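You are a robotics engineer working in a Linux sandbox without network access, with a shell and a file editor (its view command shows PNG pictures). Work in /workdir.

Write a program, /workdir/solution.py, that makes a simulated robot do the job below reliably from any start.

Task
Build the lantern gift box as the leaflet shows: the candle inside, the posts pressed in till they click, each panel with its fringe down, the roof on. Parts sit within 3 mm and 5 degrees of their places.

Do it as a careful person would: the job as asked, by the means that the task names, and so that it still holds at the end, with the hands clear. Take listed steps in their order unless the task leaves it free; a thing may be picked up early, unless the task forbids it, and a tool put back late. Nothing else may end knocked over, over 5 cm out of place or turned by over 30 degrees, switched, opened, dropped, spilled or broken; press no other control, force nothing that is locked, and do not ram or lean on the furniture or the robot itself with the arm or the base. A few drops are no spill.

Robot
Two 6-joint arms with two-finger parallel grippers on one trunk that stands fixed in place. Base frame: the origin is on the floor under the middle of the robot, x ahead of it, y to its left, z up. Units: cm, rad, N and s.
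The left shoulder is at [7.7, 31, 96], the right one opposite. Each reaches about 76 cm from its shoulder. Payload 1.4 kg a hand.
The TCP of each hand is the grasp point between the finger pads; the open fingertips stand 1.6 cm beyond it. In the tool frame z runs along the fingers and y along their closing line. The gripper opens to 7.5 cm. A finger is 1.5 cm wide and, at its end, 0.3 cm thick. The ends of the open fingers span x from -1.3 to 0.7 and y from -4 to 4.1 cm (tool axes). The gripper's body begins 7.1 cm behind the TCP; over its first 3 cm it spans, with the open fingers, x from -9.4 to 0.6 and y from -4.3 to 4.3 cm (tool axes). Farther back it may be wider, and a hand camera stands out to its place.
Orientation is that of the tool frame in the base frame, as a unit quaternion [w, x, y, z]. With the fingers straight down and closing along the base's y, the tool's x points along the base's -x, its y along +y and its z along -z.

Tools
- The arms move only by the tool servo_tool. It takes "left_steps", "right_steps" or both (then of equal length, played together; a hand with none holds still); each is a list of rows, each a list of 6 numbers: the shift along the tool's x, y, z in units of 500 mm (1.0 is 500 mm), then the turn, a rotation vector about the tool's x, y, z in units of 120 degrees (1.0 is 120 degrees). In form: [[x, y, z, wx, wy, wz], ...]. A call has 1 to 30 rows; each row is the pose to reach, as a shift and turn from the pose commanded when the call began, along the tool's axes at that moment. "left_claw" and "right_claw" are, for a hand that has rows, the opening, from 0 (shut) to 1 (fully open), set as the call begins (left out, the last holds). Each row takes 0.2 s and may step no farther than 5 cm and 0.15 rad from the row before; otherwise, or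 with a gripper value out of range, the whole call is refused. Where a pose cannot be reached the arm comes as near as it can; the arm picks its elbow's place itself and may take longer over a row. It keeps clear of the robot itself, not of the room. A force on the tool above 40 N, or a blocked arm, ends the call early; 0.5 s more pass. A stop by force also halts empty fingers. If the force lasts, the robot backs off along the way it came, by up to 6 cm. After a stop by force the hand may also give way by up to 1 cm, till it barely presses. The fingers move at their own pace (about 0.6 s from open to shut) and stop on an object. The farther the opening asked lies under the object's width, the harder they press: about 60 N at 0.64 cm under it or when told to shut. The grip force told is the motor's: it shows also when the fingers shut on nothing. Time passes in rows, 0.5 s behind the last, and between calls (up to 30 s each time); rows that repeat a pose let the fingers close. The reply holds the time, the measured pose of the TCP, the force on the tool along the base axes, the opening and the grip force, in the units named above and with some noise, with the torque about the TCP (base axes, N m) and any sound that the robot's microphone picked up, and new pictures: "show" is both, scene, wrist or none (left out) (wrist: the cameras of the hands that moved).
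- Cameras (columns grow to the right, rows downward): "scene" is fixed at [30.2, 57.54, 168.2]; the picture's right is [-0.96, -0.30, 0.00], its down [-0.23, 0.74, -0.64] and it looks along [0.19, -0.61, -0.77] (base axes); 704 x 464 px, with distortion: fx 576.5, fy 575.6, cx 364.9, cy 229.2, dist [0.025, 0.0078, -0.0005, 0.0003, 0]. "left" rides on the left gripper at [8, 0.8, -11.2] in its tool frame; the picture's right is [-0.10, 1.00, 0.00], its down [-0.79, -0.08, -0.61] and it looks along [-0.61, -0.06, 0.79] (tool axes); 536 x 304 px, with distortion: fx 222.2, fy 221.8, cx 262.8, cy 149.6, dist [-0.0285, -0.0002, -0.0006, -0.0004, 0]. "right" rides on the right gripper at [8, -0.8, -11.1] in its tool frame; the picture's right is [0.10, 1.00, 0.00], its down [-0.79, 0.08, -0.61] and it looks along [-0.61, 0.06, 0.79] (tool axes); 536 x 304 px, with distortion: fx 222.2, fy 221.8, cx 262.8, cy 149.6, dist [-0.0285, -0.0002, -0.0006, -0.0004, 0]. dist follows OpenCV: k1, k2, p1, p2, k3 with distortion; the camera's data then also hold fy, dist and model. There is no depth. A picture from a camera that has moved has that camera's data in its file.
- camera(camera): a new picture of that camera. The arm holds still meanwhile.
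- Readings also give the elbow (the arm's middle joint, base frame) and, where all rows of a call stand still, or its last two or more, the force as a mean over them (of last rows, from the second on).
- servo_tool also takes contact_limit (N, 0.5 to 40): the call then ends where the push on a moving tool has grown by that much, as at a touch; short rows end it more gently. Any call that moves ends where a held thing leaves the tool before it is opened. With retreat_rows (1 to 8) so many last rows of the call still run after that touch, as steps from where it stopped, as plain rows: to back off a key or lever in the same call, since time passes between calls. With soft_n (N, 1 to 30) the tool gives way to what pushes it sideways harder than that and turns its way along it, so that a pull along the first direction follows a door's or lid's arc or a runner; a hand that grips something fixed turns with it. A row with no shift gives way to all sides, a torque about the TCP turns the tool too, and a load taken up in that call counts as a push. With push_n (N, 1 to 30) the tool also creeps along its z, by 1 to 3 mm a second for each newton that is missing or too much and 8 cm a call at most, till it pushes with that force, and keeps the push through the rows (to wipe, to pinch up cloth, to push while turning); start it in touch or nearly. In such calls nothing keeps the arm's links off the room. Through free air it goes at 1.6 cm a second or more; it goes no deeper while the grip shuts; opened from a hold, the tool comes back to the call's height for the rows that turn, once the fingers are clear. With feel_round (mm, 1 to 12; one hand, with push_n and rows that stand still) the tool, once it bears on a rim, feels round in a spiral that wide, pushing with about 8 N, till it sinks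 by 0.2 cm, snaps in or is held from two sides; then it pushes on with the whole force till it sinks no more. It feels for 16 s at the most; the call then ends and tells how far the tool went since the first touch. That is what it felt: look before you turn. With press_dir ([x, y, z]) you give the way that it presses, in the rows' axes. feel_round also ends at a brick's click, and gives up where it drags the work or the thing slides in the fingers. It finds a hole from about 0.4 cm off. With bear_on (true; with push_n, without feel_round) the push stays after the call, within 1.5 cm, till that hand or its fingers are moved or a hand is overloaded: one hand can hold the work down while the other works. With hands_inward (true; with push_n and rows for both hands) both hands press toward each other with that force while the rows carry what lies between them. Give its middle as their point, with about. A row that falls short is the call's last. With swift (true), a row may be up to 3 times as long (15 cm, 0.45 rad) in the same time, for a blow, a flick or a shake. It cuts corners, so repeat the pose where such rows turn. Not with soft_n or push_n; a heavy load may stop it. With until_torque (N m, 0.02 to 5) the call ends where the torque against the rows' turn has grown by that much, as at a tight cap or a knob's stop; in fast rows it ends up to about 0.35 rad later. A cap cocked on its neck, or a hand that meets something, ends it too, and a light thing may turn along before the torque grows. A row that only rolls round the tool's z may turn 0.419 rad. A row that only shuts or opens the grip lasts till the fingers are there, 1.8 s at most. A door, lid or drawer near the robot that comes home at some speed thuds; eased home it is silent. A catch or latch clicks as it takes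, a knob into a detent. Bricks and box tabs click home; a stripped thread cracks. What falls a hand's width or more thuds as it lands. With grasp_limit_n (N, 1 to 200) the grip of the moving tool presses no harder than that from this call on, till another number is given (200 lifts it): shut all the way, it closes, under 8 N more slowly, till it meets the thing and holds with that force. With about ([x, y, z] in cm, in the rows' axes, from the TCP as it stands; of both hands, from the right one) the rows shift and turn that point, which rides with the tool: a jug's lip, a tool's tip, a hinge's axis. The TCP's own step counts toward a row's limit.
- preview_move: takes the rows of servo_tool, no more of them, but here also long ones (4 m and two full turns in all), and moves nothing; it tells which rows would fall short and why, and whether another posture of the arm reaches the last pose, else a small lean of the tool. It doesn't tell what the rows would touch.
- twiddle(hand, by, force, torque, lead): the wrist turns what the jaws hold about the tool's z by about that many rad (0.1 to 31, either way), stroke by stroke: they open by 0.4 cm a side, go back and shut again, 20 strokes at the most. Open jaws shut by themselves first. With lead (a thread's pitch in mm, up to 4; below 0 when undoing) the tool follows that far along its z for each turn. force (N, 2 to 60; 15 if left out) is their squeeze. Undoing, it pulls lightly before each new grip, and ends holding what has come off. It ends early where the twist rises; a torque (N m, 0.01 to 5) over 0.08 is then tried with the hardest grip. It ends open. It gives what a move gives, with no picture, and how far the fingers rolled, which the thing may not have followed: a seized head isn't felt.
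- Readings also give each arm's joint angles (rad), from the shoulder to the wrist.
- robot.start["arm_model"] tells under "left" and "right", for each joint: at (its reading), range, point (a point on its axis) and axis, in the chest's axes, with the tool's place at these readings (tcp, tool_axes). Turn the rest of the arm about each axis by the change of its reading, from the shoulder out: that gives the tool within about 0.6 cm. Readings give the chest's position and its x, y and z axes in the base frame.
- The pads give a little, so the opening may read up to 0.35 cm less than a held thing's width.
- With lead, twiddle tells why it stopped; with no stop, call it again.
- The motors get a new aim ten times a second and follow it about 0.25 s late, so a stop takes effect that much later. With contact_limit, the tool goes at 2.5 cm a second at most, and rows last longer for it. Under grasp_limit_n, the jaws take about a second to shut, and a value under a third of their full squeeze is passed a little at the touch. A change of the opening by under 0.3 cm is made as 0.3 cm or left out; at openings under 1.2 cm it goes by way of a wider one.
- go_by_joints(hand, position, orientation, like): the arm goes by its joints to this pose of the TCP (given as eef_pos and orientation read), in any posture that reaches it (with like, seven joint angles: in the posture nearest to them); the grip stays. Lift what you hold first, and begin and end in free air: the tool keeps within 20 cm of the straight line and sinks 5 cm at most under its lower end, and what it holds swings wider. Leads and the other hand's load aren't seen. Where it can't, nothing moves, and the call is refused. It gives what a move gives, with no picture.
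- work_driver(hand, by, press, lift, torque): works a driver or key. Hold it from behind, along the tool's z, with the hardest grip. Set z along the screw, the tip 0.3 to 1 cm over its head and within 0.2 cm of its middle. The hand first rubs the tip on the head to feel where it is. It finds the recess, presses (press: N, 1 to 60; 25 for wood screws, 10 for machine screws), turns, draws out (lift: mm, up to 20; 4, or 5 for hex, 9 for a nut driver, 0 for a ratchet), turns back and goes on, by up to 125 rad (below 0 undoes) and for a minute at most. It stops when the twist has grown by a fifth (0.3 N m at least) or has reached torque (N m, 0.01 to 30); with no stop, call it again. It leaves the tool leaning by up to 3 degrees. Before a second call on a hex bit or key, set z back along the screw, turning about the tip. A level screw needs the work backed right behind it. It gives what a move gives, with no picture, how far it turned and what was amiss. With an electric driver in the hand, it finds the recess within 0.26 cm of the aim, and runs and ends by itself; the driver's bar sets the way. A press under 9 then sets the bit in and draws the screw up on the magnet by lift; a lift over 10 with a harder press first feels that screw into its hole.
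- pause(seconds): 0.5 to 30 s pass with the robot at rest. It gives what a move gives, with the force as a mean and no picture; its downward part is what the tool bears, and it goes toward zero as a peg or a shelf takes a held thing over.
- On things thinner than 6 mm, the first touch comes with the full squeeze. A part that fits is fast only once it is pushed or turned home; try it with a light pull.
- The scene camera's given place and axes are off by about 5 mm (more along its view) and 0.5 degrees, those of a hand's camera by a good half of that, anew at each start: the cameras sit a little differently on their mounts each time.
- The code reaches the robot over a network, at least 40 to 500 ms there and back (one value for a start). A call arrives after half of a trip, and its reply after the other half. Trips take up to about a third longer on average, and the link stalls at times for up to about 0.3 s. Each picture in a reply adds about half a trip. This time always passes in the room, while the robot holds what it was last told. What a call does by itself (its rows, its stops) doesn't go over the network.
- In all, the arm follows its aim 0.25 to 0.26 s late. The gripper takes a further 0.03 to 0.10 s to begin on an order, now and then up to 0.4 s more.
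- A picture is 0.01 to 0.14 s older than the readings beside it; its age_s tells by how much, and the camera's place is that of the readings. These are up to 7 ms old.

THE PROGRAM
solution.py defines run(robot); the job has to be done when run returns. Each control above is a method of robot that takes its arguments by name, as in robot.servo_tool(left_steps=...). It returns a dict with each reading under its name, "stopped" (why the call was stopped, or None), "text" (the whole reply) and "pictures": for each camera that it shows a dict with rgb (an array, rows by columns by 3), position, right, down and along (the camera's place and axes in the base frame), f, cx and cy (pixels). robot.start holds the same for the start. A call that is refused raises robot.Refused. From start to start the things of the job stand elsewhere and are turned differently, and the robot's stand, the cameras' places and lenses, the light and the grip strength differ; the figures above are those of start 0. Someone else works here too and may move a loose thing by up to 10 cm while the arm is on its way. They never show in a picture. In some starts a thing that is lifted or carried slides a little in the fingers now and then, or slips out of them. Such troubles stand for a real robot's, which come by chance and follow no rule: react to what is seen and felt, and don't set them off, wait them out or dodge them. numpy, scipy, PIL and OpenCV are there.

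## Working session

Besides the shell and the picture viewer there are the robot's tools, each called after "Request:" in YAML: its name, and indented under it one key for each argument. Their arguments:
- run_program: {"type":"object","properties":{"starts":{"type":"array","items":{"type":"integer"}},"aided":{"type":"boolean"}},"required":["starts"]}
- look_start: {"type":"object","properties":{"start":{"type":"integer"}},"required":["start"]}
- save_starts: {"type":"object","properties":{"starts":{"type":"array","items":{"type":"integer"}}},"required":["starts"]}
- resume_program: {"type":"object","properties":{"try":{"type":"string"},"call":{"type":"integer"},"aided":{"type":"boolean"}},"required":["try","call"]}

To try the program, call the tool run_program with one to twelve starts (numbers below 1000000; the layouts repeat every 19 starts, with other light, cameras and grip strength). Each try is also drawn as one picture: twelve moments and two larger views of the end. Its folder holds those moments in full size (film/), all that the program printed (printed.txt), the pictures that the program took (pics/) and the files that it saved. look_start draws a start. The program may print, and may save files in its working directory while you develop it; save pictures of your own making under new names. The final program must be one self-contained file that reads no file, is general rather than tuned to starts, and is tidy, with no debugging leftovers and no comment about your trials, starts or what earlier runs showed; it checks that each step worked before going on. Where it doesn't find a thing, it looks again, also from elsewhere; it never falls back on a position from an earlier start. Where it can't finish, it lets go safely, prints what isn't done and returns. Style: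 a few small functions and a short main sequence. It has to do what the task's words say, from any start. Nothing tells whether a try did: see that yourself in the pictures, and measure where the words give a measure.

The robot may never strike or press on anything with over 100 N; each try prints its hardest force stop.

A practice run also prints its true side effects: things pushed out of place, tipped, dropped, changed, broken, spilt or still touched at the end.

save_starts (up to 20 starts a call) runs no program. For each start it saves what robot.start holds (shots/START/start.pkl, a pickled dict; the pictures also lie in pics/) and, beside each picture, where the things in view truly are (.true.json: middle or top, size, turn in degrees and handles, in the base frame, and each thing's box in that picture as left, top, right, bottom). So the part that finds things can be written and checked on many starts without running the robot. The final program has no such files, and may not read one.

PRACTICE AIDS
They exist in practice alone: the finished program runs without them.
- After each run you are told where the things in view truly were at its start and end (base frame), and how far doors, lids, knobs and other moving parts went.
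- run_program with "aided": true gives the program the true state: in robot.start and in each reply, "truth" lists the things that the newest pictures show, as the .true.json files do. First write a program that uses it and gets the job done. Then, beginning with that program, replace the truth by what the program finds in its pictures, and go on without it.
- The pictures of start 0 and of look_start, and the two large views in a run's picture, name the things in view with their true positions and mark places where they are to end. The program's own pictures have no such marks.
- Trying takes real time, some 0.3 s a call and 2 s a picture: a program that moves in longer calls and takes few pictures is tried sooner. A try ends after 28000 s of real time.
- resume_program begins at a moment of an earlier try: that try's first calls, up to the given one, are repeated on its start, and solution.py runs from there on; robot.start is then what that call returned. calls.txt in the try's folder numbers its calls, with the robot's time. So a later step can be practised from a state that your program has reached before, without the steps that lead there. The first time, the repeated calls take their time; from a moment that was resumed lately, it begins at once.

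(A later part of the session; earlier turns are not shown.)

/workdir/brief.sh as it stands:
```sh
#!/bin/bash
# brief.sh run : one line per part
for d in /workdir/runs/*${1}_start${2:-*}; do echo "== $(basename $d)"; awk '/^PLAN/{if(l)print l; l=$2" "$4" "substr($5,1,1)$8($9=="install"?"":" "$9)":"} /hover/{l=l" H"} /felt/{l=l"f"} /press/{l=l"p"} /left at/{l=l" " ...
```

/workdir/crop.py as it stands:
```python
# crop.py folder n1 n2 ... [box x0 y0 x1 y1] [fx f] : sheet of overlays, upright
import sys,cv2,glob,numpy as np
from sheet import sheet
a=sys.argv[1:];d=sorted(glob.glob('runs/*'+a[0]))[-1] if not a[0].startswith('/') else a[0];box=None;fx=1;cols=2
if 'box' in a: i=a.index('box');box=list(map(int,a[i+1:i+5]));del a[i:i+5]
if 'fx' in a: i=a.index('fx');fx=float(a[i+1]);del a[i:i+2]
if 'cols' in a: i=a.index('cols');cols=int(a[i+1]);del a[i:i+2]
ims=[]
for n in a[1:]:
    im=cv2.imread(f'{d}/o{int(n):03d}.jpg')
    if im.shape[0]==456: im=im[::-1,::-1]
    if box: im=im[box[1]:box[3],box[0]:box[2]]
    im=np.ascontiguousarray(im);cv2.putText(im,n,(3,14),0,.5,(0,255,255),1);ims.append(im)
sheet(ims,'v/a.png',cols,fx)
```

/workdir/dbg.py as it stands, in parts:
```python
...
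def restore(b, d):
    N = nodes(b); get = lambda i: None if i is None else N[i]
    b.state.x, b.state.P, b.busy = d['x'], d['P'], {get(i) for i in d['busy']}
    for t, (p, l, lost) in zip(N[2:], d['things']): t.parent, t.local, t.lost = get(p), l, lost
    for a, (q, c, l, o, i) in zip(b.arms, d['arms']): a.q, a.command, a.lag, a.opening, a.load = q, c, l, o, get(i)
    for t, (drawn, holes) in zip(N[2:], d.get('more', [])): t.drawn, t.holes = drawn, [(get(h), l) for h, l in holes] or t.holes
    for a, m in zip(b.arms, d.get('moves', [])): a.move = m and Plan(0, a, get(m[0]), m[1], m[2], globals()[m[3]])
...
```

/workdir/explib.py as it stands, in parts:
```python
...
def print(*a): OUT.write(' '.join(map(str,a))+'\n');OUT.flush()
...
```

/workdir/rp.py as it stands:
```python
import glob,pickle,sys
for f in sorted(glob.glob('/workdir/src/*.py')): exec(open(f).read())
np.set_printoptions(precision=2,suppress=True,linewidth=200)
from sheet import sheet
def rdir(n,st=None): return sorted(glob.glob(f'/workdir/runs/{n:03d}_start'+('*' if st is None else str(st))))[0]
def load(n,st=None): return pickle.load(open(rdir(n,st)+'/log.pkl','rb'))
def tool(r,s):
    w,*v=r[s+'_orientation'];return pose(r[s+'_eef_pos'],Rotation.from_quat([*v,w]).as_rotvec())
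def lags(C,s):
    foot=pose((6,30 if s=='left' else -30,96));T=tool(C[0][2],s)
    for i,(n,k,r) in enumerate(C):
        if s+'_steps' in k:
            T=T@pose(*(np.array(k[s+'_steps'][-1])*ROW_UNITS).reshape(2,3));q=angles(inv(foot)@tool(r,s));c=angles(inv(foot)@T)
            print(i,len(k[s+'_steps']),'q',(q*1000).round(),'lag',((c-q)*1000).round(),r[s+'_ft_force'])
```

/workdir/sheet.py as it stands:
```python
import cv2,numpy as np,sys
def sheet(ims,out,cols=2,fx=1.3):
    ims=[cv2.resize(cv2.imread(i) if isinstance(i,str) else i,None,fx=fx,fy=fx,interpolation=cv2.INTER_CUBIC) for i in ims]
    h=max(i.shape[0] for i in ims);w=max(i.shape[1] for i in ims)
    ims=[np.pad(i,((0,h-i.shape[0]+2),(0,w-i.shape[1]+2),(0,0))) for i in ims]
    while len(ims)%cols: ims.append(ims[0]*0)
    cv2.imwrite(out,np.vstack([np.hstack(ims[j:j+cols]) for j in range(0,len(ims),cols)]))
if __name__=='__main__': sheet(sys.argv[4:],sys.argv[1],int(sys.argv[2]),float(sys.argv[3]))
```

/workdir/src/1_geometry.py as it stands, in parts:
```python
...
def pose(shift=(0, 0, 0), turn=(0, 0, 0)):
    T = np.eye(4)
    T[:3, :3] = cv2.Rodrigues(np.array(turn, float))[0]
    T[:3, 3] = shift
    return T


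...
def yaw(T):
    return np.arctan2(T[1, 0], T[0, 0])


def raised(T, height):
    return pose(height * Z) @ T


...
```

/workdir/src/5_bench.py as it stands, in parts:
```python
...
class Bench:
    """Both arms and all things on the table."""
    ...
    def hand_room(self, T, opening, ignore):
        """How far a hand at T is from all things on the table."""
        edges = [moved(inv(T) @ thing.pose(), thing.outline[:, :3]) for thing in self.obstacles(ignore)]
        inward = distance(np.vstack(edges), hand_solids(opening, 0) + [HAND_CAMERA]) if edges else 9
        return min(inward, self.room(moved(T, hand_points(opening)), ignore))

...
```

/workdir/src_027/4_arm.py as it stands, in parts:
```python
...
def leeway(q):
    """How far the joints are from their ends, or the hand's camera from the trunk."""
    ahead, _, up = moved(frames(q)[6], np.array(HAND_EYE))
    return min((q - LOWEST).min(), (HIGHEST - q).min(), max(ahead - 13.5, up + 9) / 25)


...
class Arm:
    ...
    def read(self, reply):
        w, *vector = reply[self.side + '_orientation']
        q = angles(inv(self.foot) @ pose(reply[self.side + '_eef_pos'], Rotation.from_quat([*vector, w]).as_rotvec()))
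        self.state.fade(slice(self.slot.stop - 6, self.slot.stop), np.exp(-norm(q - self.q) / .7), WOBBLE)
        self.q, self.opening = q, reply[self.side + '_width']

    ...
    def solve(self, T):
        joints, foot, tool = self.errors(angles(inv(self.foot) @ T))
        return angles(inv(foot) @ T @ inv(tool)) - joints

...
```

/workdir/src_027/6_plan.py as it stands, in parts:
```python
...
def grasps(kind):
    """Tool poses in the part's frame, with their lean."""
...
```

Request:
run_program:
  starts: [153,156,158,160,161,162,163,165,167,168,169,170]
  aided: true

```text
start 153: the program ran to its end; ended at 634 s after 323 calls; force stops 0; side effects: none; picture: runs/028_start153/film.png
truly, at the start (base frame, cm): lantern base middle [47.3, 4.0, 75.2], turned -139.0 degrees; battery candle middle [33.2, 13.7, 76.8], turned 5.0 degrees; lantern panel middle [49.0, 25.6, 79.6], turned -111.0 degrees; lantern panel middle [52.4, 24.3, 79.6], turned -111.0 degrees; lantern panel middle [55.9, 22.9, 79.6], turned -111.0 degrees; lantern panel middle [59.3, 21.6, 79.6], turned -111.0 degrees; lantern roof middle [48.3, -41.7, 77.5], turned -37.0 degrees; lantern post middle [48.2, -15.8, 80.5], turned -113.0 degrees; lantern post middle [53.4, -18.0, 80.5], turned -113.0 degrees; lantern post middle [46.1, -21.0, 80.5], turned -113.0 degrees; lantern post middle [51.2, -23.2, 80.5], turned -113.0 degrees; yellow gift soap middle [39.0, 71.5, 75.6], turned 0.0 degrees; post stand middle [49.7, -19.5, 75.1], turned -113.0 degrees; panel rack middle [54.2, 23.6, 75.2], turned -111.0 degrees
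truly, at the end (base frame, cm): lantern base middle [35.4, 0.5, 75.2], turned -179.0 degrees; battery candle middle [35.6, 0.5, 78.5], turned 35.0 degrees; lantern panel middle [40.1, 0.6, 81.2], turned 91.0 degrees; lantern panel middle [35.3, 5.1, 81.2], turned -179.0 degrees; lantern panel middle [30.8, 0.4, 81.2], turned 92.0 degrees; lantern panel middle [35.5, -4.1, 81.2], turned -178.0 degrees; lantern roof middle [35.4, 0.4, 89.1], turned 1.0 degrees; lantern post middle [30.7, 5.0, 80.7], turned -89.0 degrees; lantern post middle [40.1, -4.0, 80.7], turned -89.0 degrees; lantern post middle [30.9, -4.2, 80.7], turned 1.0 degrees; lantern post middle [39.9, 5.2, 80.7], turned -89.0 degrees; yellow gift soap middle [39.0, 71.5, 75.6], turned 0.0 degrees
truly, parts that move: red gift tray right inner wall turns from 90 (shut) to 0 (open) degrees: 0 at the start, 0 to 0 on the way, 0 at the end; red gift tray right front ear turns from 90 (shut) to 0 (open) degrees: 0 at the start, 0 to 0 on the way, 0 at the end; red gift tray right wall top turns from 90 (shut) to 0 (open) degrees: 0 at the start, 0 to 0 on the way, 0 at the end

start 156: the program ran to its end; ended at 587 s after 267 calls; force stops 0; side effects: none; picture: runs/028_start156/film.png
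truly, at the start (base frame, cm): lantern base middle [53.3, 7.0, 75.2], turned -91.0 degrees; battery candle middle [45.0, 33.2, 76.8], turned -163.0 degrees; lantern panel middle [35.6, 21.9, 79.6], turned -80.0 degrees; lantern panel middle [39.2, 22.6, 79.6], turned -80.0 degrees; lantern panel middle [42.8, 23.2, 79.6], turned -80.0 degrees; lantern panel middle [46.5, 23.9, 79.6], turned -80.0 degrees; lantern roof middle [54.3, -31.2, 77.5], turned -178.0 degrees; lantern post middle [48.8, -5.8, 80.5], turned -115.0 degrees; lantern post middle [53.9, -8.2, 80.5], turned -115.0 degrees; lantern post middle [46.4, -10.9, 80.5], turned -115.0 degrees; lantern post middle [51.5, -13.2, 80.5], turned -115.0 degrees; panel rack middle [41.0, 22.9, 75.2], turned -80.0 degrees; yellow gift soap middle [39.0, 76.5, 75.6], turned 0.0 degrees
truly, at the end (base frame, cm): lantern base middle [34.6, -0.5, 75.2], turned -89.0 degrees; battery candle middle [34.7, -0.4, 78.5], turned 108.0 degrees; lantern panel middle [30.0, -0.6, 81.2], turned -89.0 degrees; lantern panel middle [34.6, -5.1, 81.2], turned 1.0 degrees; lantern panel middle [39.2, -0.5, 81.2], turned -89.0 degrees; lantern panel middle [34.5, 4.1, 81.2], turned 1.0 degrees; lantern roof middle [34.6, -0.6, 89.1], turned -89.0 degrees; lantern post middle [29.9, 4.0, 80.7], turned -90.0 degrees; lantern post middle [30.0, -5.2, 80.7], turned -90.0 degrees; lantern post middle [39.2, -5.1, 80.7], turned -179.0 degrees; lantern post middle [39.1, 4.1, 80.7], turned 0.0 degrees; yellow gift soap middle [39.0, 76.5, 75.6], turned 0.0 degrees; panel rack middle [40.8, 22.9, 75.2], turned -79.0 degrees

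start 158: the program ran to its end; ended at 553 s after 278 calls; force stops 0; side effects: none; picture: runs/028_start158/film.png
truly, at the start (base frame, cm): lantern base middle [45.1, 3.5, 75.2], turned 140.0 degrees; battery candle middle [48.6, 32.2, 76.8], turned 41.0 degrees; lantern panel middle [41.9, 19.9, 79.6], turned -87.0 degrees; lantern panel middle [45.6, 20.1, 79.6], turned -87.0 degrees; lantern panel middle [49.3, 20.3, 79.6], turned -87.0 degrees; lantern panel middle [53.0, 20.5, 79.6], turned -87.0 degrees; lantern roof middle [43.9, -30.1, 77.5], turned 76.0 degrees; lantern post middle [46.5, -11.9, 80.5], turned -83.0 degrees; lantern post middle [52.0, -11.3, 80.5], turned -83.0 degrees; lantern post middle [47.1, -17.5, 80.5], turned -83.0 degrees; lantern post middle [52.7, -16.8, 80.5], turned -83.0 degrees; yellow gift soap middle [39.0, 71.5, 75.6], turned 0.0 degrees; panel rack middle [47.5, 20.2, 75.2], turned -87.0 degrees
truly, at the end (base frame, cm): lantern base middle [36.5, 0.1, 75.2], turned 90.0 degrees; battery candle middle [36.6, 0.1, 78.5], turned 37.0 degrees; lantern panel middle [36.5, 4.7, 81.2], turned 0.0 degrees; lantern panel middle [31.9, 0.1, 81.2], turned -90.0 degrees; lantern panel middle [36.5, -4.5, 81.2], turned 0.0 degrees; lantern panel middle [41.1, 0.1, 81.2], turned -90.0 degrees; lantern roof middle [36.6, 0.0, 89.1], turned 90.0 degrees; lantern post middle [41.1, -4.5, 80.7], turned -179.0 degrees; lantern post middle [31.9, 4.7, 80.7], turned 0.0 degrees; lantern post middle [31.9, -4.5, 80.7], turned 0.0 degrees; lantern post middle [41.1, 4.7, 80.7], turned 0.0 degrees; yellow gift soap middle [39.0, 71.5, 75.6], turned 0.0 degrees; red gift tray right inner wall middle [37.0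, 81.7, 74.1], turned to 0.0 degrees (shut 90.0, open 0.0); red gift tray right front ear middle [27.4, 87.0, 74.1], turned to 0.0 degrees (shut 90.0, open 0.0); red gift tray right wall top middle [37.0, 84.5, 74.1], turned to 0.0 degrees (shut 90.0, open 0.0)
truly, parts that move: red gift tray right inner wall turns from 90 (shut) to 0 (open) degrees: 0 at the start, 0 to 0 on the way, 0 at the end; red gift tray right front ear turns from 90 (shut) to 0 (open) degrees: 0 at the start, 0 to 0 on the way, 0 at the end; red gift tray right wall top turns from 90 (shut) to 0 (open) degrees: 0 at the start, 0 to 0 on the way, 0 at the end

start 160: the program ran to its end; ended at 633 s after 286 calls; force stops 0; side effects: none; picture: runs/028_start160/film.png
truly, at the start (base frame, cm): lantern base middle [44.2, 1.3, 75.2], turned -114.0 degrees; battery candle middle [51.0, 45.1, 76.8], turned 46.0 degrees; lantern panel middle [41.8, 23.4, 79.6], turned -125.0 degrees; lantern panel middle [44.8, 21.3, 79.6], turned -125.0 degrees; lantern panel middle [47.9, 19.1, 79.6], turned -125.0 degrees; lantern panel middle [50.9, 17.0, 79.6], turned -125.0 degrees; lantern roof middle [45.3, -32.1, 77.5], turned 0.0 degrees; lantern post middle [50.4, -12.5, 80.5], turned -87.0 degrees; lantern post middle [56.0, -12.2, 80.5], turned -87.0 degrees; lantern post middle [50.7, -18.1, 80.5], turned -87.0 degrees; lantern post middle [56.3, -17.8, 80.5], turned -87.0 degrees; yellow gift soap middle [39.0, 71.5, 75.6], turned 0.0 degrees; panel rack middle [46.3, 20.2, 75.2], turned -125.0 degrees
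truly, at the end (base frame, cm): lantern base middle [36.4, -0.4, 75.2], turned -90.0 degrees; battery candle middle [36.4, -0.4, 78.5], turned 13.0 degrees; lantern panel middle [31.8, -0.3, 81.2], turned 90.0 degrees; lantern panel middle [36.3, -5.0, 81.2], turned 180.0 degrees; lantern panel middle [41.0, -0.5, 81.2], turned 90.0 degrees; lantern panel middle [36.4, 4.2, 81.2], turned 180.0 degrees; lantern roof middle [36.5, -0.4, 89.1], turned 90.0 degrees; lantern post middle [41.0, 4.2, 80.7], turned -91.0 degrees; lantern post middle [31.8, -5.0, 80.7], turned 0.0 degrees; lantern post middle [31.8, 4.2, 80.7], turned -1.0 degrees; lantern post middle [41.0, -5.0, 80.7], turned -90.0 degrees; yellow gift soap middle [39.0, 71.5, 75.6], turned 0.0 degrees; red gift tray right inner wall middle [37.0, 81.7, 74.1], turned to 0.0 degrees (shut 90.0, open 0.0); red gift tray right front ear middle [27.4, 87.0, 74.1], turned to 0.0 degrees (shut 90.0, open 0.0); red gift tray right wall top middle [37.0, 84.5, 74.1], turned to 0.0 degrees (shut 90.0, open 0.0)
truly, parts that move: red gift tray right inner wall turns from 90 (shut) to 0 (open) degrees: 0 at the start, 0 to 0 on the way, 0 at the end; red gift tray right front ear turns from 90 (shut) to 0 (open) degrees: 0 at the start, 0 to 0 on the way, 0 at the end; red gift tray right wall top turns from 90 (shut) to 0 (open) degrees: 0 at the start, 0 to 0 on the way, 0 at the end; red gift tray right back ear turns from 90 (shut) to 0 (open) degrees: 0 at the start, 0 to 0 on the way, 0 at the end

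start 161: the program ran to its end; ended at 92 s after 28 calls; force stops 0; side effects: none; picture: runs/028_start161/film.png
truly, at the start (base frame, cm): lantern base middle [63.8, 5.4, 75.2], turned -92.0 degrees; battery candle middle [52.0, -4.0, 76.8], turned 85.0 degrees; lantern panel middle [38.8, 17.8, 79.6], turned -102.0 degrees; lantern panel middle [42.5, 17.0, 79.6], turned -102.0 degrees; lantern panel middle [46.1, 16.2, 79.6], turned -102.0 degrees; lantern panel middle [49.7, 15.5, 79.6], turned -102.0 degrees; lantern roof middle [57.1, -39.7, 77.5], turned 73.0 degrees; lantern post middle [49.8, -16.4, 80.5], turned -104.0 degrees; lantern post middle [55.3, -17.8, 80.5], turned -104.0 degrees; lantern post middle [48.4, -21.8, 80.5], turned -104.0 degrees; lantern post middle [53.9, -23.2, 80.5], turned -104.0 degrees; yellow gift soap middle [44.0, 66.5, 75.6], turned 0.0 degrees; panel rack middle [44.3, 16.6, 75.2], turned -102.0 degrees; red gift tray right inner wall middle [42.0, 76.7, 74.1], turned to 0.0 degrees (shut 90.0, open 0.0)
truly, at the end (base frame, cm): lantern base middle [66.8, 13.2, 75.2], turned -96.0 degrees; battery candle middle [52.0, -4.0, 76.8], turned 85.0 degrees; lantern panel middle [38.8, 17.8, 79.6], turned -102.0 degrees; lantern panel middle [42.5, 17.0, 79.6], turned -102.0 degrees; lantern panel middle [46.1, 16.2, 79.6], turned -102.0 degrees; lantern panel middle [49.7, 15.5, 79.6], turned -102.0 degrees; lantern roof middle [57.1, -39.7, 77.5], turned 73.0 degrees; lantern post middle [49.8, -16.4, 80.5], turned -104.0 degrees; lantern post middle [55.3, -17.8, 80.5], turned -104.0 degrees; lantern post middle [48.4, -21.8, 80.5], turned -104.0 degrees; lantern post middle [53.9,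 -23.2, 80.5], turned -104.0 degrees; yellow gift soap middle [44.0, 66.5, 75.6], turned 0.0 degrees; red gift tray right front ear middle [32.4, 82.0, 74.1], turned to 0.0 degrees (shut 90.0, open 0.0); red gift tray right inner wall middle [42.0, 76.7, 74.1], turned to 0.0 degrees (shut 90.0, open 0.0); red gift tray right wall top middle [42.0, 79.5, 74.1], turned to 0.0 degrees (shut 90.0, open 0.0); red gift tray right outer wall middle [42.0, 82.3, 74.1], turned to 0.0 degrees (shut 90.0, open 0.0)
truly, parts that move: red gift tray right inner wall turns from 90 (shut) to 0 (open) degrees: 0 at the start, 0 to 0 on the way, 0 at the end; red gift tray right front ear turns from 90 (shut) to 0 (open) degrees: 0 at the start, 0 to 0 on the way, 0 at the end; red gift tray right wall top turns from 90 (shut) to 0 (open) degrees: 0 at the start, 0 to 0 on the way, 0 at the end; red gift tray right outer wall turns from 90 (shut) to 0 (open) degrees: 0 at the start, 0 to 0 on the way, 0 at the end
Stopped: the base is out of reach. Not done: candle, post, post, post, post, panel, panel, panel, panel, roof.

start 162: the program ran to its end; ended at 572 s after 271 calls; force stops 0; side effects: none; picture: runs/028_start162/film.png
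truly, at the start (base frame, cm): lantern base middle [52.0, 9.5, 75.2], turned 33.0 degrees; battery candle middle [51.0, 46.1, 76.8], turned -34.0 degrees; lantern panel middle [44.0, 29.2, 79.6], turned -105.0 degrees; lantern panel middle [47.6, 28.3, 79.6], turned -105.0 degrees; lantern panel middle [51.1, 27.3, 79.6], turned -105.0 degrees; lantern panel middle [54.7, 26.4, 79.6], turned -105.0 degrees; lantern roof middle [60.2, -33.5, 77.5], turned 65.0 degrees; lantern post middle [47.1, -6.9, 80.5], turned -76.0 degrees; lantern post middle [52.5, -5.6, 80.5], turned -76.0 degrees; lantern post middle [48.4, -12.3, 80.5], turned -76.0 degrees; lantern post middle [53.8, -11.0, 80.5], turned -76.0 degrees; panel rack middle [49.3, 27.8, 75.2], turned -105.0 degrees; yellow gift soap middle [44.0, 76.5, 75.6], turned 0.0 degrees
truly, at the end (base frame, cm): lantern base middle [33.5, -0.2, 75.2], turned 1.0 degrees; battery candle middle [33.6, -0.2, 78.5], turned -63.0 degrees; lantern panel middle [33.4, 4.4, 81.2], turned -179.0 degrees; lantern panel middle [28.9, -0.2, 81.2], turned 91.0 degrees; lantern panel middle [33.6, -4.8, 81.2], turned -179.0 degrees; lantern panel middle [38.2, -0.1, 81.2], turned 91.0 degrees; lantern roof middle [33.6, -0.2, 89.1], turned 91.0 degrees; lantern post middle [38.1, 4.5, 80.7], turned -90.0 degrees; lantern post middle [29.0, -4.8, 80.7], turned 1.0 degrees; lantern post middle [28.9, 4.4, 80.7], turned 0.0 degrees; lantern post middle [38.2, -4.7, 80.7], turned -89.0 degrees; panel rack middle [49.2, 27.8, 75.2], turned -105.0 degrees
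truly, parts that move: red gift tray right inner wall turns from 90 (shut) to 0 (open) degrees: 0 at the start, 0 to 0 on the way, 0 at the end

start 163: the program ran to its end; ended at 741 s after 317 calls; force stops 0; side effects: none; picture: runs/028_start163/film.png
truly, at the start (base frame, cm): lantern base middle [54.2, 4.1, 75.2], turned -51.0 degrees; battery candle middle [47.8, 47.0, 76.8], turned 62.0 degrees; lantern panel middle [40.3, 21.3, 79.6], turned -68.0 degrees; lantern panel middle [43.7, 22.7, 79.6], turned -68.0 degrees; lantern panel middle [47.1, 24.1, 79.6], turned -68.0 degrees; lantern panel middle [50.6, 25.4, 79.6], turned -68.0 degrees; lantern roof middle [57.5, -36.6, 77.5], turned 99.0 degrees; lantern post middle [49.6, -10.6, 80.5], turned -98.0 degrees; lantern post middle [55.1, -11.3, 80.5], turned -98.0 degrees; lantern post middle [48.8, -16.1, 80.5], turned -98.0 degrees; lantern post middle [54.4, -16.9, 80.5], turned -98.0 degrees; panel rack middle [45.4, 23.4, 75.2], turned -68.0 degrees; post stand middle [52.0, -13.7, 75.1], turned -98.0 degrees
truly, at the end (base frame, cm): lantern base middle [36.7, -0.8, 75.2], turned -90.0 degrees; battery candle middle [36.7, -0.8, 78.5], turned -59.0 degrees; lantern panel middle [36.8, 3.8, 81.2], turned 0.0 degrees; lantern panel middle [32.2, -0.8, 81.2], turned -90.0 degrees; lantern panel middle [36.7, -5.3, 81.2], turned 0.0 degrees; lantern panel middle [41.4, -0.8, 81.2], turned -90.0 degrees; lantern roof middle [36.8, -0.7, 89.1], turned 180.0 degrees; lantern post middle [41.3, -5.4, 80.7], turned 180.0 degrees; lantern post middle [32.1, -5.3, 80.7], turned -1.0 degrees; lantern post middle [32.2, 3.9, 80.7], turned -1.0 degrees; lantern post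 middle [41.4, 3.8, 80.7], turned -90.0 degrees; yellow gift soap middle [39.0, 71.5, 75.6], turned 0.0 degrees; panel rack middle [45.1, 23.3, 75.2], turned -68.0 degrees
truly, parts that move: red gift tray right inner wall turns from 90 (shut) to 0 (open) degrees: 0 at the start, 0 to 0 on the way, 0 at the end; red gift tray right wall top turns from 90 (shut) to 0 (open) degrees: 0 at the start, 0 to 0 on the way, 0 at the end; red gift tray right back ear turns from 90 (shut) to 0 (open) degrees: 0 at the start, 0 to 0 on the way, 0 at the end; red gift tray right front ear turns from 90 (shut) to 0 (open) degrees: 0 at the start, 0 to 0 on the way, 0 at the end

start 165: the program ran to its end; ended at 843 s after 348 calls; force stops 0; side effects: none; picture: runs/028_start165/film.png
truly, at the start (base frame, cm): lantern base middle [41.6, 4.3, 75.2], turned 178.0 degrees; battery candle middle [58.7, 30.3, 76.8], turned 28.0 degrees; lantern panel middle [40.5, 27.2, 79.6], turned -118.0 degrees; lantern panel middle [43.7, 25.5, 79.6], turned -118.0 degrees; lantern panel middle [47.0, 23.8, 79.6], turned -118.0 degrees; lantern panel middle [50.3, 22.0, 79.6], turned -118.0 degrees; lantern roof middle [41.9, -30.4, 77.5], turned 146.0 degrees; lantern post middle [63.5, 0.3, 80.5], turned -94.0 degrees; lantern post middle [69.1, -0.1, 80.5], turned -94.0 degrees; lantern post middle [63.1, -5.3, 80.5], turned -94.0 degrees; lantern post middle [68.7, -5.7, 80.5], turned -94.0 degrees; panel rack middle [45.4, 24.6, 75.2], turned -118.0 degrees; yellow gift soap middle [44.0, 76.5, 75.6], turned 0.0 degrees; post stand middle [66.1, -2.7, 75.1], turned -94.0 degrees
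truly, at the end (base frame, cm): lantern base middle [34.9, -0.4, 75.2], turned -179.0 degrees; battery candle middle [34.9, -0.5, 78.5], turned 57.0 degrees; lantern panel middle [34.8, 4.2, 81.2], turned -179.0 degrees; lantern panel middle [30.4, -0.5, 81.2], turned 91.0 degrees; lantern panel middle [35.0, -5.1, 81.2], turned -179.0 degrees; lantern panel middle [39.5, -0.4, 81.2], turned 91.0 degrees; lantern roof middle [35.0, -0.5, 89.1], turned -179.0 degrees; lantern post middle [39.4, 4.2, 80.7], turned -90.0 degrees; lantern post middle [30.2, 4.1, 80.7], turned 2.0 degrees; lantern post middle [30.4, -5.1, 80.7], turned 1.0 degrees; lantern post middle [39.6, -4.9, 80.7], turned -89.0 degrees; panel rack middle [45.2, 24.7, 75.2], turned -118.0 degrees

start 167: the program ran to its end; ended at 716 s after 285 calls; force stops 0; side effects: none; picture: runs/028_start167/film.png
truly, at the start (base frame, cm): lantern base middle [51.7, 7.8, 75.2], turned 112.0 degrees; battery candle middle [54.2, 41.5, 76.8], turned -39.0 degrees; lantern panel middle [39.7, 24.6, 79.6], turned -75.0 degrees; lantern panel middle [43.3, 25.5, 79.6], turned -75.0 degrees; lantern panel middle [46.9, 26.5, 79.6], turned -75.0 degrees; lantern panel middle [50.5, 27.5, 79.6], turned -75.0 degrees; lantern roof middle [34.4, -23.1, 77.5], turned -25.0 degrees; lantern post middle [52.7, -8.1, 80.5], turned -63.0 degrees; lantern post middle [57.7, -5.5, 80.5], turned -63.0 degrees; lantern post middle [55.3, -13.1, 80.5], turned -63.0 degrees; lantern post middle [60.3, -10.5, 80.5], turned -63.0 degrees; panel rack middle [45.1, 26.0, 75.2], turned -75.0 degrees; yellow gift soap middle [44.0, 76.5, 75.6], turned 0.0 degrees
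truly, at the end (base frame, cm): lantern base middle [36.6, -0.3, 75.2], turned 90.0 degrees; battery candle middle [36.5, -0.2, 78.5], turned -40.0 degrees; lantern panel middle [36.6, 4.3, 81.2], turned 0.0 degrees; lantern panel middle [32.0, -0.4, 81.2], turned -90.0 degrees; lantern panel middle [36.6, -4.9, 81.2], turned 0.0 degrees; lantern panel middle [41.2, -0.3, 81.2], turned -89.0 degrees; lantern roof middle [36.6, -0.3, 89.1], turned 1.0 degrees; lantern post middle [41.2, 4.3, 80.7], turned 0.0 degrees; lantern post middle [41.2, -4.9, 80.7], turned 0.0 degrees; lantern post middle [32.0, 4.3, 80.7], turned 0.0 degrees; lantern post middle [32.0, -4.9, 80.7], turned 1.0 degrees; panel rack middle [44.9, 26.0, 75.2], turned -75.0 degrees

start 168: the program ran to its end; ended at 815 s after 338 calls; force stops 0; side effects: none; picture: runs/028_start168/film.png
truly, at the start (base frame, cm): lantern base middle [48.8, -3.4, 75.2], turned -25.0 degrees; battery candle middle [50.1, 33.9, 76.8], turned -12.0 degrees; lantern panel middle [51.6, 18.1, 79.6], turned -104.0 degrees; lantern panel middle [55.2, 17.2, 79.6], turned -104.0 degrees; lantern panel middle [58.8, 16.3, 79.6], turned -104.0 degrees; lantern panel middle [62.4, 15.3, 79.6], turned -104.0 degrees; lantern roof middle [50.6, -39.0, 77.5], turned -29.0 degrees; lantern post middle [48.4, -16.6, 80.5], turned -92.0 degrees; lantern post middle [54.0, -16.7, 80.5], turned -92.0 degrees; lantern post middle [48.3, -22.2, 80.5], turned -92.0 degrees; lantern post middle [53.8, -22.3, 80.5], turned -92.0 degrees; yellow gift soap middle [39.0, 66.5, 75.6], turned 0.0 degrees; red gift tray right inner wall middle [37.0, 76.7, 74.1], turned to 0.0 degrees (shut 90.0, open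 0.0); red gift tray right wall top middle [37.0, 79.5, 74.1], turned to 0.0 degrees (shut 90.0, open 0.0); panel rack middle [57.0, 16.7, 75.2], turned -104.0 degrees; red gift tray right front ear middle [27.4, 82.0, 74.1], turned to 0.0 degrees (shut 90.0, open 0.0)
truly, at the end (base frame, cm): lantern base middle [35.6, 0.0, 75.2], turned 0.0 degrees; battery candle middle [35.6, -0.1, 78.5], turned -11.0 degrees; lantern panel middle [35.5, 4.6, 81.2], turned 0.0 degrees; lantern panel middle [31.0, -0.1, 81.2], turned 90.0 degrees; lantern panel middle [35.6, -4.6, 81.2], turned -180.0 degrees; lantern panel middle [40.2, 0.1, 81.2], turned 90.0 degrees; lantern roof middle [35.6, 0.0, 89.1], turned 1.0 degrees; lantern post middle [31.0, -4.6, 80.7], turned 0.0 degrees; lantern post middle [40.2, -4.6, 80.7], turned -89.0 degrees; lantern post middle [31.0, 4.6, 80.7], turned 90.0 degrees; lantern post middle [40.2, 4.6, 80.7], turned 0.0 degrees; yellow gift soap middle [39.0, 66.5, 75.6], turned 0.0 degrees; red gift tray right inner wall middle [37.0, 76.7, 74.1], turned to 0.0 degrees (shut 90.0, open 0.0); red gift tray right front ear middle [27.4, 82.0, 74.1], turned to 0.0 degrees (shut 90.0, open 0.0); red gift tray right wall top middle [37.0, 79.5, 74.1], turned to 0.0 degrees (shut 90.0, open 0.0); red gift tray right outer wall middle [37.0, 82.3, 74.1], turned to 0.0 degrees (shut 90.0, open 0.0)
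truly, parts that move: red gift tray right inner wall turns from 90 (shut) to 0 (open) degrees: 0 at the start, 0 to 0 on the way, 0 at the end; red gift tray right wall top turns from 90 (shut) to 0 (open) degrees: 0 at the start, 0 to 0 on the way, 0 at the end; red gift tray right front ear turns from 90 (shut) to 0 (open) degrees: 0 at the start, 0 to 0 on the way, 0 at the end; red gift tray right outer wall turns from 90 (shut) to 0 (open) degrees: 0 at the start, 0 to 0 on the way, 0 at the end

start 169: the program ran to its end; ended at 811 s after 389 calls; force stops 0; side effects: none; picture: runs/028_start169/film.png
truly, at the start (base frame, cm): lantern base middle [52.6, 0.9, 75.2], turned 176.0 degrees; battery candle middle [37.4, 26.8, 76.8], turned -2.0 degrees; lantern panel middle [52.0, 16.0, 79.6], turned -69.0 degrees; lantern panel middle [55.5, 17.3, 79.6], turned -69.0 degrees; lantern panel middle [58.9, 18.6, 79.6], turned -69.0 degrees; lantern panel middle [62.4, 20.0, 79.6], turned -69.0 degrees; lantern roof middle [41.0, -38.8, 77.5], turned -151.0 degrees; lantern post middle [45.7, -14.4, 80.5], turned -103.0 degrees; lantern post middle [51.2, -15.7, 80.5], turned -103.0 degrees; lantern post middle [44.4, -19.8, 80.5], turned -103.0 degrees; lantern post middle [49.9, -21.1, 80.5], turned -103.0 degrees; post stand middle [47.8, -17.7, 75.1], turned -103.0 degrees; yellow gift soap middle [39.0, 66.5, 75.6], turned 0.0 degrees; red gift tray right inner wall middle [37.0, 76.7, 74.1], turned to 0.0 degrees (shut 90.0, open 0.0)
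truly, at the end (base frame, cm): lantern base middle [34.8, 0.3, 75.2], turned 90.0 degrees; battery candle middle [34.8, 0.2, 78.5], turned -98.0 degrees; lantern panel middle [39.5, 0.2, 81.2], turned -90.0 degrees; lantern panel middle [34.8, 4.8, 81.2], turned 0.0 degrees; lantern panel middle [30.2, 0.3, 81.2], turned -90.0 degrees; lantern panel middle [34.8, -4.4, 81.2], turned 0.0 degrees; lantern roof middle [34.9, 0.2, 89.1], turned -90.0 degrees; lantern post middle [30.2, 4.8, 80.7], turned -90.0 degrees; lantern post middle [39.4, -4.3, 80.7], turned -90.0 degrees; lantern post middle [30.2, -4.4, 80.7], turned 1.0 degrees; lantern post middle [39.4, 4.9, 80.7], turned 1.0 degrees
truly, parts that move: red gift tray right inner wall turns from 90 (shut) to 0 (open) degrees: 0 at the start, 0 to 0 on the way, 0 at the end; red gift tray right front ear turns from 90 (shut) to 0 (open) degrees: 0 at the start, 0 to 0 on the way, 0 at the end; red gift tray right wall top turns from 90 (shut) to 0 (open) degrees: 0 at the start, 0 to 0 on the way, 0 at the end; red gift tray right outer wall turns from 90 (shut) to 0 (open) degrees: 0 at the start, 0 to 0 on the way, 0 at the end

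start 170: the program ran to its end; ended at 557 s after 280 calls; force stops 0; side effects: none; picture: runs/028_start170/film.png
truly, at the start (base frame, cm): lantern base middle [68.0, -7.3, 75.2], turned -85.0 degrees; battery candle middle [51.5, -11.9, 76.8], turned 79.0 degrees; lantern panel middle [45.8, 10.9, 79.6], turned -74.0 degrees; lantern panel middle [49.4, 11.9, 79.6], turned -74.0 degrees; lantern panel middle [52.9, 12.9, 79.6], turned -74.0 degrees; lantern panel middle [56.5, 13.8, 79.6], turned -74.0 degrees; lantern roof middle [60.1, -44.7, 77.5], turned -171.0 degrees; lantern post middle [45.5, -23.4, 80.5], turned -59.0 degrees; lantern post middle [50.3, -20.5, 80.5], turned -59.0 degrees; lantern post middle [48.3, -28.2, 80.5], turned -59.0 degrees; lantern post middle [53.2, -25.4, 80.5], turned -59.0 degrees; post stand middle [49.3, -24.4, 75.1], turned -59.0 degrees; yellow gift soap middle [49.0, 61.5, 75.6], turned 0.0 degrees; red gift tray right inner wall middle [47.0, 71.7, 74.1], turned to 0.0 degrees (shut 90.0, open 0.0); red gift tray right front ear middle [37.4, 77.0, 74.1], turned to 0.0 degrees (shut 90.0, open 0.0); panel rack middle [51.1, 12.4, 75.2], turned -74.0 degrees
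truly, at the end (base frame, cm): lantern base middle [34.2, -1.0, 75.2], turned -1.0 degrees; lantern panel middle [29.6, -0.9, 81.2], turned -91.0 degrees; lantern panel middle [34.1, -5.7, 81.2], turned -1.0 degrees; lantern panel middle [38.8, -1.1, 81.2], turned -91.0 degrees; lantern panel middle [34.3, 3.6, 81.2], turned -1.0 degrees; lantern roof middle [34.3, -1.0, 89.1], turned -91.0 degrees; lantern post middle [29.6, -5.5, 80.7], turned -1.0 degrees; lantern post middle [38.9, 3.5, 80.7], turned -1.0 degrees; lantern post middle [38.8, -5.7, 80.7], turned -1.0 degrees; lantern post middle [29.7, 3.7, 80.7], turned -1.0 degrees
truly, parts that move: red gift tray right inner wall turns from 90 (shut) to 0 (open) degrees: 0 at the start, 0 to 0 on the way, 0 at the end; red gift tray right front ear turns from 90 (shut) to 0 (open) degrees: 0 at the start, 0 to 0 on the way, 0 at the end; red gift tray right wall top turns from 90 (shut) to 0 (open) degrees: 0 at the start, 0 to 0 on the way, 0 at the end; red gift tray right outer wall turns from 90 (shut) to 0 (open) degrees: 0 at the start, 0 to 0 on the way, 0 at the end
```

```bash
cd /workdir && ./brief.sh 028 | cut -c1-420; python3 ev.py 28 | grep -v "slide roof\|slide base\|MOVED panel rack" | cut -c1-110 | paste -sd' ' | sed 's/ 028_/\n028_/g; s/   */ /g'; python3 bias.py 28 2>/dev/null | head -14 | cut -c1-150
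```

```text
== 028_start153
16 base l10 carry:|36 candle l10: H 0.82|59 post r15: Hf 0.98|87 post r15: Hf 0.98|112 post r15: Hf 0.98|132 post r15: Hf 1.00|157 panel l10 drag:|172 panel l10: H 0.88|195 panel l10: H 0.88|216 panel l20: H H 0.94|256 panel l10 drag:|271 panel l15: H 0.82|294 roof r10: H 0.93|calls 324 clock None cpu 66.21|
== 028_start156
16 base l15 carry:|36 candle l5: H 0.83|57 post r15: Hf 0.96|82 post r20: Hf 0.98|104 post r20: Hf 0.99|127 post r25: Hfp 1.00|150 panel l10: H 0.88|174 panel l15: H 0.91|196 panel l15: H 0.83|220 panel l10: H 0.94|240 roof r10: H 0.91|calls 268 clock None cpu 63.70|
== 028_start158
16 base l10 carry:|36 candle l10: H 0.86|59 post r15: Hp 0.96|86 post r15: Hfppp 0.96|113 post r15: Hppp 0.92|136 post r15: Hf 1.00|158 panel l10: H 0.97|183 panel l10: H 1.00|206 panel l15: H 0.97|229 panel l15: H 0.94|251 roof r10: H 0.85|calls 279 clock None cpu 61.10|
== 028_start160
16 base l10 carry:|36 candle l10: H 0.68|59 post r15: Hfp 0.91|85 post r20: Hf 0.97|107 post r20: Hf 0.97|128 post r20: Hpp 0.98|152 panel l10: H 0.85|176 panel l20: H 0.88|200 panel l20: H H 0.69|233 panel l10: H 0.91|260 roof r10: H 0.96|calls 287 clock None cpu 55.93|
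== 028_start161
16 base l45 carry:|TROUBLE the base has moved|TROUBLE the base is out of reach|TROUBLE the base is out of reach|TROUBLE the base is out of reach|calls 29 clock None cpu 22.11|
== 028_start162
16 base l10 carry:|36 candle l10: H 0.82|63 post r15: Hf 0.99|87 post r20: Hf 0.99|108 post r20: Hp 0.99|130 post r25: Hf 0.98|151 panel l10: H 0.91|175 panel l10: H 0.91|196 panel l15: H 0.97|219 panel l15: H 0.86|242 roof r25: H 0.83|calls 272 clock None cpu 55.74|
== 028_start163
16 base l10 carry:|   ! 30 stopped in row 13 (left hand): the held thing left the tool; the commanded pose is now the measured on|TROUBLE the base slipped out|33 base r10 carry:|53 candle l10: H 0.95|83 post r15: Hfp 0.98|109 post r15: Hpp 0.98|133 post r20: Hf 0.99|153 post r20: Hf 0.98|174 panel l10: H 0.84|198 panel l10: H H 0.97|235 panel l20: H 0.97|258 panel l20: H H 0.75|290 roof r15: H 0.92|calls 318 clock No
== 028_start165
16 base l10 carry:|36 candle l20: H 0.84|63 post r50 drag:|79 post r15 drag:|92 post r15: Hf 0.97|112 post r15: Hp 0.97|138 post r20: Hf Hppp 0.98|176 post r45 drag:|193 post r45: Hf 0.97|216 panel l10: H 0.94|240 panel l10: H 0.94|265 panel l20: H H 0.94|297 panel l15: H 0.84|322 roof r10: H 0.90|calls 349 clock None cpu 142.19|
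== 028_start167
16 base l10 carry:|36 candle l10: H 0.89|59 post r20: Hf 0.89|88 post r20: Hp 0.98|115 post r30: Hf 1.00|138 post r35: Hfp 1.00|160 panel l10: H 0.91|184 panel l10: H 0.94|207 panel l20: H 0.97|229 panel l20: H 1.00|254 roof r10: H 0.91|calls 286 clock None cpu 58.49|
== 028_start168
16 base r10 carry:|34 candle l10: H H 0.85|71 post r15: Hf 0.99|97 post r15: Hf 0.99|124 post r20: Hf 0.97|145 post r15: Hf Hf 0.98|186 panel l10 drag:|205 panel l10: H 0.94|229 panel l15: H 1.00|256 panel l15: H 0.92|279 panel l10 drag:|292 panel l10: H 0.94|312 roof r10: H 0.86|calls 339 clock None cpu 66.63|
== 028_start169
16 base l15 carry:|36 candle l10: H H 0.94|73 post r15: Hf Hpp 0.97|109 post r15: Hf Hpp 0.96|149 post r15: Hf 0.96|175 post r15: Hpp 1.00|200 panel l10 drag:|217 panel l10: H 1.00|239 panel l10: H H H H 0.91|298 panel l20: H 0.94|322 panel l10 drag:|335 panel l10: H 1.00|358 roof r10: H 0.91|calls 390 clock None cpu 76.95|
== 028_start170
16 base r50 carry:|TROUBLE the base is not between the fingers|27 base r60 carry:|47 candle r10: H 0.87|70 post r15: Hpp 0.98|94 post r15: Hf 0.99|117 post r15: Hppp 0.86|141 post r15: Hfpp 0.98|166 panel l10: H 0.81|189 panel l15: H 0.91|209 panel l15: H 0.81|229 panel l30: H 0.94|251 roof r25: H 0.87|calls 281 clock None cpu 65.24|
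028_start153
028_start156
028_start158
028_start160 slide panel 249 [ 0.12 0.01 0.51 0.04 -1.74 -0.17]
028_start161 MOVED lantern base 20-21 [66.3 11.8]->[66.8 13.2] yaw -95.0->-96.0
028_start162
028_start163 thud 30 LEFT 30 slide panel 217 [ 0.2 0. 0.54 -0.05 -0.49 0.12] slide panel 250 [ 0.18 0. 0.4 -0.08 -3.11 -0.1 ]
028_start165 slide candle 51 [ 0.13 0.01 -0.05 -0.02 -2.07 0. ] slide panel 230 [ 0.12 0.01 0.46 0.03 -1.65 -0.18]
028_start167
028_start168 slide panel 266 [-0.14 0.01 -0.26 0.29 -1.57 0.17]
028_start169
028_start170
44 mean [13.86 -0.04 -0.03  0.01  0.32 42.39  1.18] sd [4.63 0.11 0.05 0.12 0.59 3.3  0.53]
l 44 [13.86 -0.04 -0.03  0.01  0.32 42.39  1.18] [4.63 0.11 0.05 0.12 0.59 3.3  0.53]
r 0 [nan nan nan nan nan nan nan] [nan nan nan nan nan nan nan]
0 12 22 [10.   -0.05 -0.03 -0.02  0.36 39.47  1.18] [0.   0.1  0.05 0.1  0.48 1.54 0.65]
12 22 21 [17.14 -0.04 -0.03  0.04  0.29 45.62  1.19] [2.47 0.12 0.05 0.13 0.7  0.61 0.39]
22 70 1 [30.    0.07 -0.05  0.04  0.   38.77  1.  ] [0. 0. 0. 0. 0. 0. 0.]
['028_start153', 'l', 20] [ 0.39 -0.01  0.17  0.   45.76  2.  ]
['028_start160', 'l', 20] [-0.03 -0.03  0.47  3.   45.96  2.  ]
['028_start163', 'l', 10] [-0.07  0.01 -0.02  1.   39.58  2.  ]
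['028_start163', 'l', 20] [-0.06  0.03 -0.07  0.   46.05  2.  ]
['028_start165', 'l', 20] [-0.07  0.03  0.03  0.   45.98  2.  ]
['028_start169', 'l', 10] [-0.21 -0.03 -0.19  0.   39.47  4.  ]
[ 0 38  5  0  1]
028_start153 [-0.02  0.11  0.39 -0.17] | 028_start156 [-0.07 -0.05 -0.1  -0.15] | 028_start158 [ 0.04 -0.09 -0.03 -0.17] | 028_start160 [ 0.   -0.07 -
```

```bash
cd /workdir && cat runs/028_start161/out.txt | cut -c1-150; python3 - <<'EOF'
exec(open('/workdir/rp.py').read())
C,S,_=load(28,161)
for i in range(16,len(C)):
    n,k,r=C[i]
    if 'left_eef_pos' not in r: continue
    tr=r.get('truth') or []; tr=tr.get('things',[]) if isinstance(tr,dict) else tr
    print(i,list(k),r['clock'],r['left_eef_pos'],r['left_ft_force'],r['stopped'],[(t['centre'],t['yaw']) for t in tr if t['name']=='lantern base'])
EOF
python3 crop.py 028_start161 21 23 fx .9
```

```text
  look 3 s ba0.92 st0.99 ra0.93 ro0.92 ca0.82
  look 5 l ba0.84 st0.98 ra0.95 ro0.96 ca0.90
  look 7 l ba0.82 st0.99 ra0.98 ro0.87 ca0.93
  look 9 l ba0.96 st0.99 ra0.97 ro1.00 ca0.86
  look 12 r ba0.61 st0.99 ra0.86 ro0.82
  look 14 r ba0.90 st0.97 ra0.94 ca0.73
  look 16 r ba0.92 st0.98 ra0.94 ro0.94 ca0.82
PLAN 16 t44 base left 0.21 lean 45 carry [63.5  4.4] [36.  0.]
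  look 21 l baLOST
TROUBLE the base has moved
  look 24 l baLOST
  look 27 s ba0.95 st0.99 ra0.93 ro0.92 ca0.83
TROUBLE the base is out of reach
TROUBLE the base is out of reach
TROUBLE the base is out of reach
  look 28 s ba0.95 st0.99 ra0.93 ro0.93 ca0.91
calls 29 clock None cpu 22.11
16 ['right_steps', 'show'] 44.3 [22.44, 52.69, 99.54] [0.1, 0.9, -0.7] None [([63.8, 5.4, 75.2], -92.0)]
17 ['left_steps', 'left_claw', 'grasp_limit_n'] 51.1 [22.45, 52.68, 99.54] [0.7, 0.2, 0.4] None [([63.8, 5.4, 75.2], -92.0)]
18 ['right_steps'] 55.7 [22.45, 52.68, 99.54] [0.1, 0.2, -0.6] None [([63.8, 5.4, 75.2], -92.0)]
19 ['left_steps'] 62.6 [63.92, 9.81, 100.65] [-6.1, 3.2, -2.7] None [([63.8, 5.4, 75.2], -92.0)]
20 ['left_steps'] 66.9 [62.56, 1.15, 79.24] [-0.2, -0.5, 0.4] None [([66.3, 11.8, 75.2], -95.0)]
21 ['left_steps', 'show'] 68.0 [62.56, 1.15, 79.25] [0.1, -0.2, 0.1] None [([66.8, 13.2, 75.2], -96.0)]
22 ['left_steps', 'left_claw', 'grasp_limit_n'] 69.9 [62.48, 1.17, 78.93] [0.1, -0.9, 0.2] None [([66.8, 13.2, 75.2], -96.0)]
23 ['left_steps'] 72.2 [62.48, 1.26, 87.2] [-0.7, 1.9, -1.2] None [([66.8, 13.2, 75.2], -96.0)]
24 ['left_steps', 'show'] 73.3 [62.49, 1.26, 87.22] [0.4, -1.5, -0.5] None [([66.8, 13.2, 75.2], -96.0)]
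25 ['left_steps'] 80.5 [35.56, 52.56, 101.63] [0.8, -0.4, 1.4] None [([66.8, 13.2, 75.2], -96.0)]
26 ['left_steps'] 82.8 [22.28, 52.88, 99.8] [0.3, -0.6, 0.2] None [([66.8, 13.2, 75.2], -96.0)][ WARN:0@0.015] global loadsave.cpp:275 findDecoder imread_('runs/028_start161/o023.jpg'): can't open/read file: check file path/integrity
Traceback (most recent call last):
  File "/workdir/crop.py", line 11, in <module>
    if im.shape[0]==456: im=im[::-1,::-1]
       ^^^^^^^^
AttributeError: 'NoneType' object has no attribute 'shape'
```

```bash
cd /workdir && cat > t12.py <<'EOF'
exec(open('rp.py').read())
exec(open('dbg.py').read().split('SHOTS = []; SNAPS = {}')[1].split('_look = ')[0])
C,S,N=load(28,161)
class R: start=C[0][2]
b=Bench(R); restore(b,pickle.loads(N[27]))
for t in b.loose: print(t.kind,t.pose()[:2,3],round(np.degrees(yaw(t.pose()))))
for arm in b.arms:
  for lean,g in grasps('base'):
    T=b.base.pose()@g; q=arm.solve(T); sp=min(leeway(q),leeway(arm.solve(raised(T,2.4))))
    if sp>-.05: print(arm.side,round(np.degrees(lean)),T[:3,3],'head',round(np.degrees(np.arctan2(T[1,2],T[0,2]))),'spare %.2f'%sp,q,'gap %.2f'%b.hand_room(T,6,[b.base]))
EOF
python3 t12.py; python3 crop.py 028_start161 21 27 fx .8
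```

```text
base [66.6  12.13] 84
stand [ 51.47 -20.68] 75
rack [44.12 15.72] 78
roof [ 56.72 -40.45] 72
candle [51.76 -4.89] 1
left 35 [66.4  16.43 77.08] head -6 spare 0.29 [-0.22  1.28  0.73  0.55  0.06 -0.11] gap -1.36
left 40 [66.3  16.45 77.03] head -6 spare 0.57 [-0.22  1.17  0.99  0.31  0.07 -0.11] gap -1.78
left 40 [65.34  8.   77.03] head -6 spare 0.37 [-0.37  1.26  0.79  0.43  0.16 -0.23] gap -1.19
left 45 [66.2  16.46 76.98] head -6 spare 0.76 [-0.22  1.1   1.18  0.11  0.08 -0.11] gap -2.01
left 45 [65.24  8.01 76.98] head -6 spare 0.61 [-0.38  1.17  1.02  0.2   0.19 -0.22] gap -1.39
left 50 [66.1  16.47 76.92] head -6 spare 0.92 [-0.22  1.06  1.32 -0.09  0.09 -0.1 ] gap -2.26
left 50 [65.15  8.02 76.92] head -6 spare 0.78 [-0.38  1.12  1.19  0.    0.21 -0.21] gap -1.62
left 55 [66.01 16.48 76.85] head -6 spare 1.01 [-0.23  1.04  1.44 -0.27  0.1  -0.1 ] gap -2.42
left 55 [65.05  8.03 76.85] head -6 spare 0.92 [-0.39  1.09  1.32 -0.19  0.23 -0.19] gap -2.39
left 60 [65.91 16.49 76.78] head -6 spare 1.02 [-0.23  1.03  1.54 -0.45  0.1  -0.09] gap -2.29
left 60 [64.96  8.04 76.78] head -6 spare 0.97 [-0.4   1.08  1.42 -0.37  0.25 -0.18] gap -2.10
```

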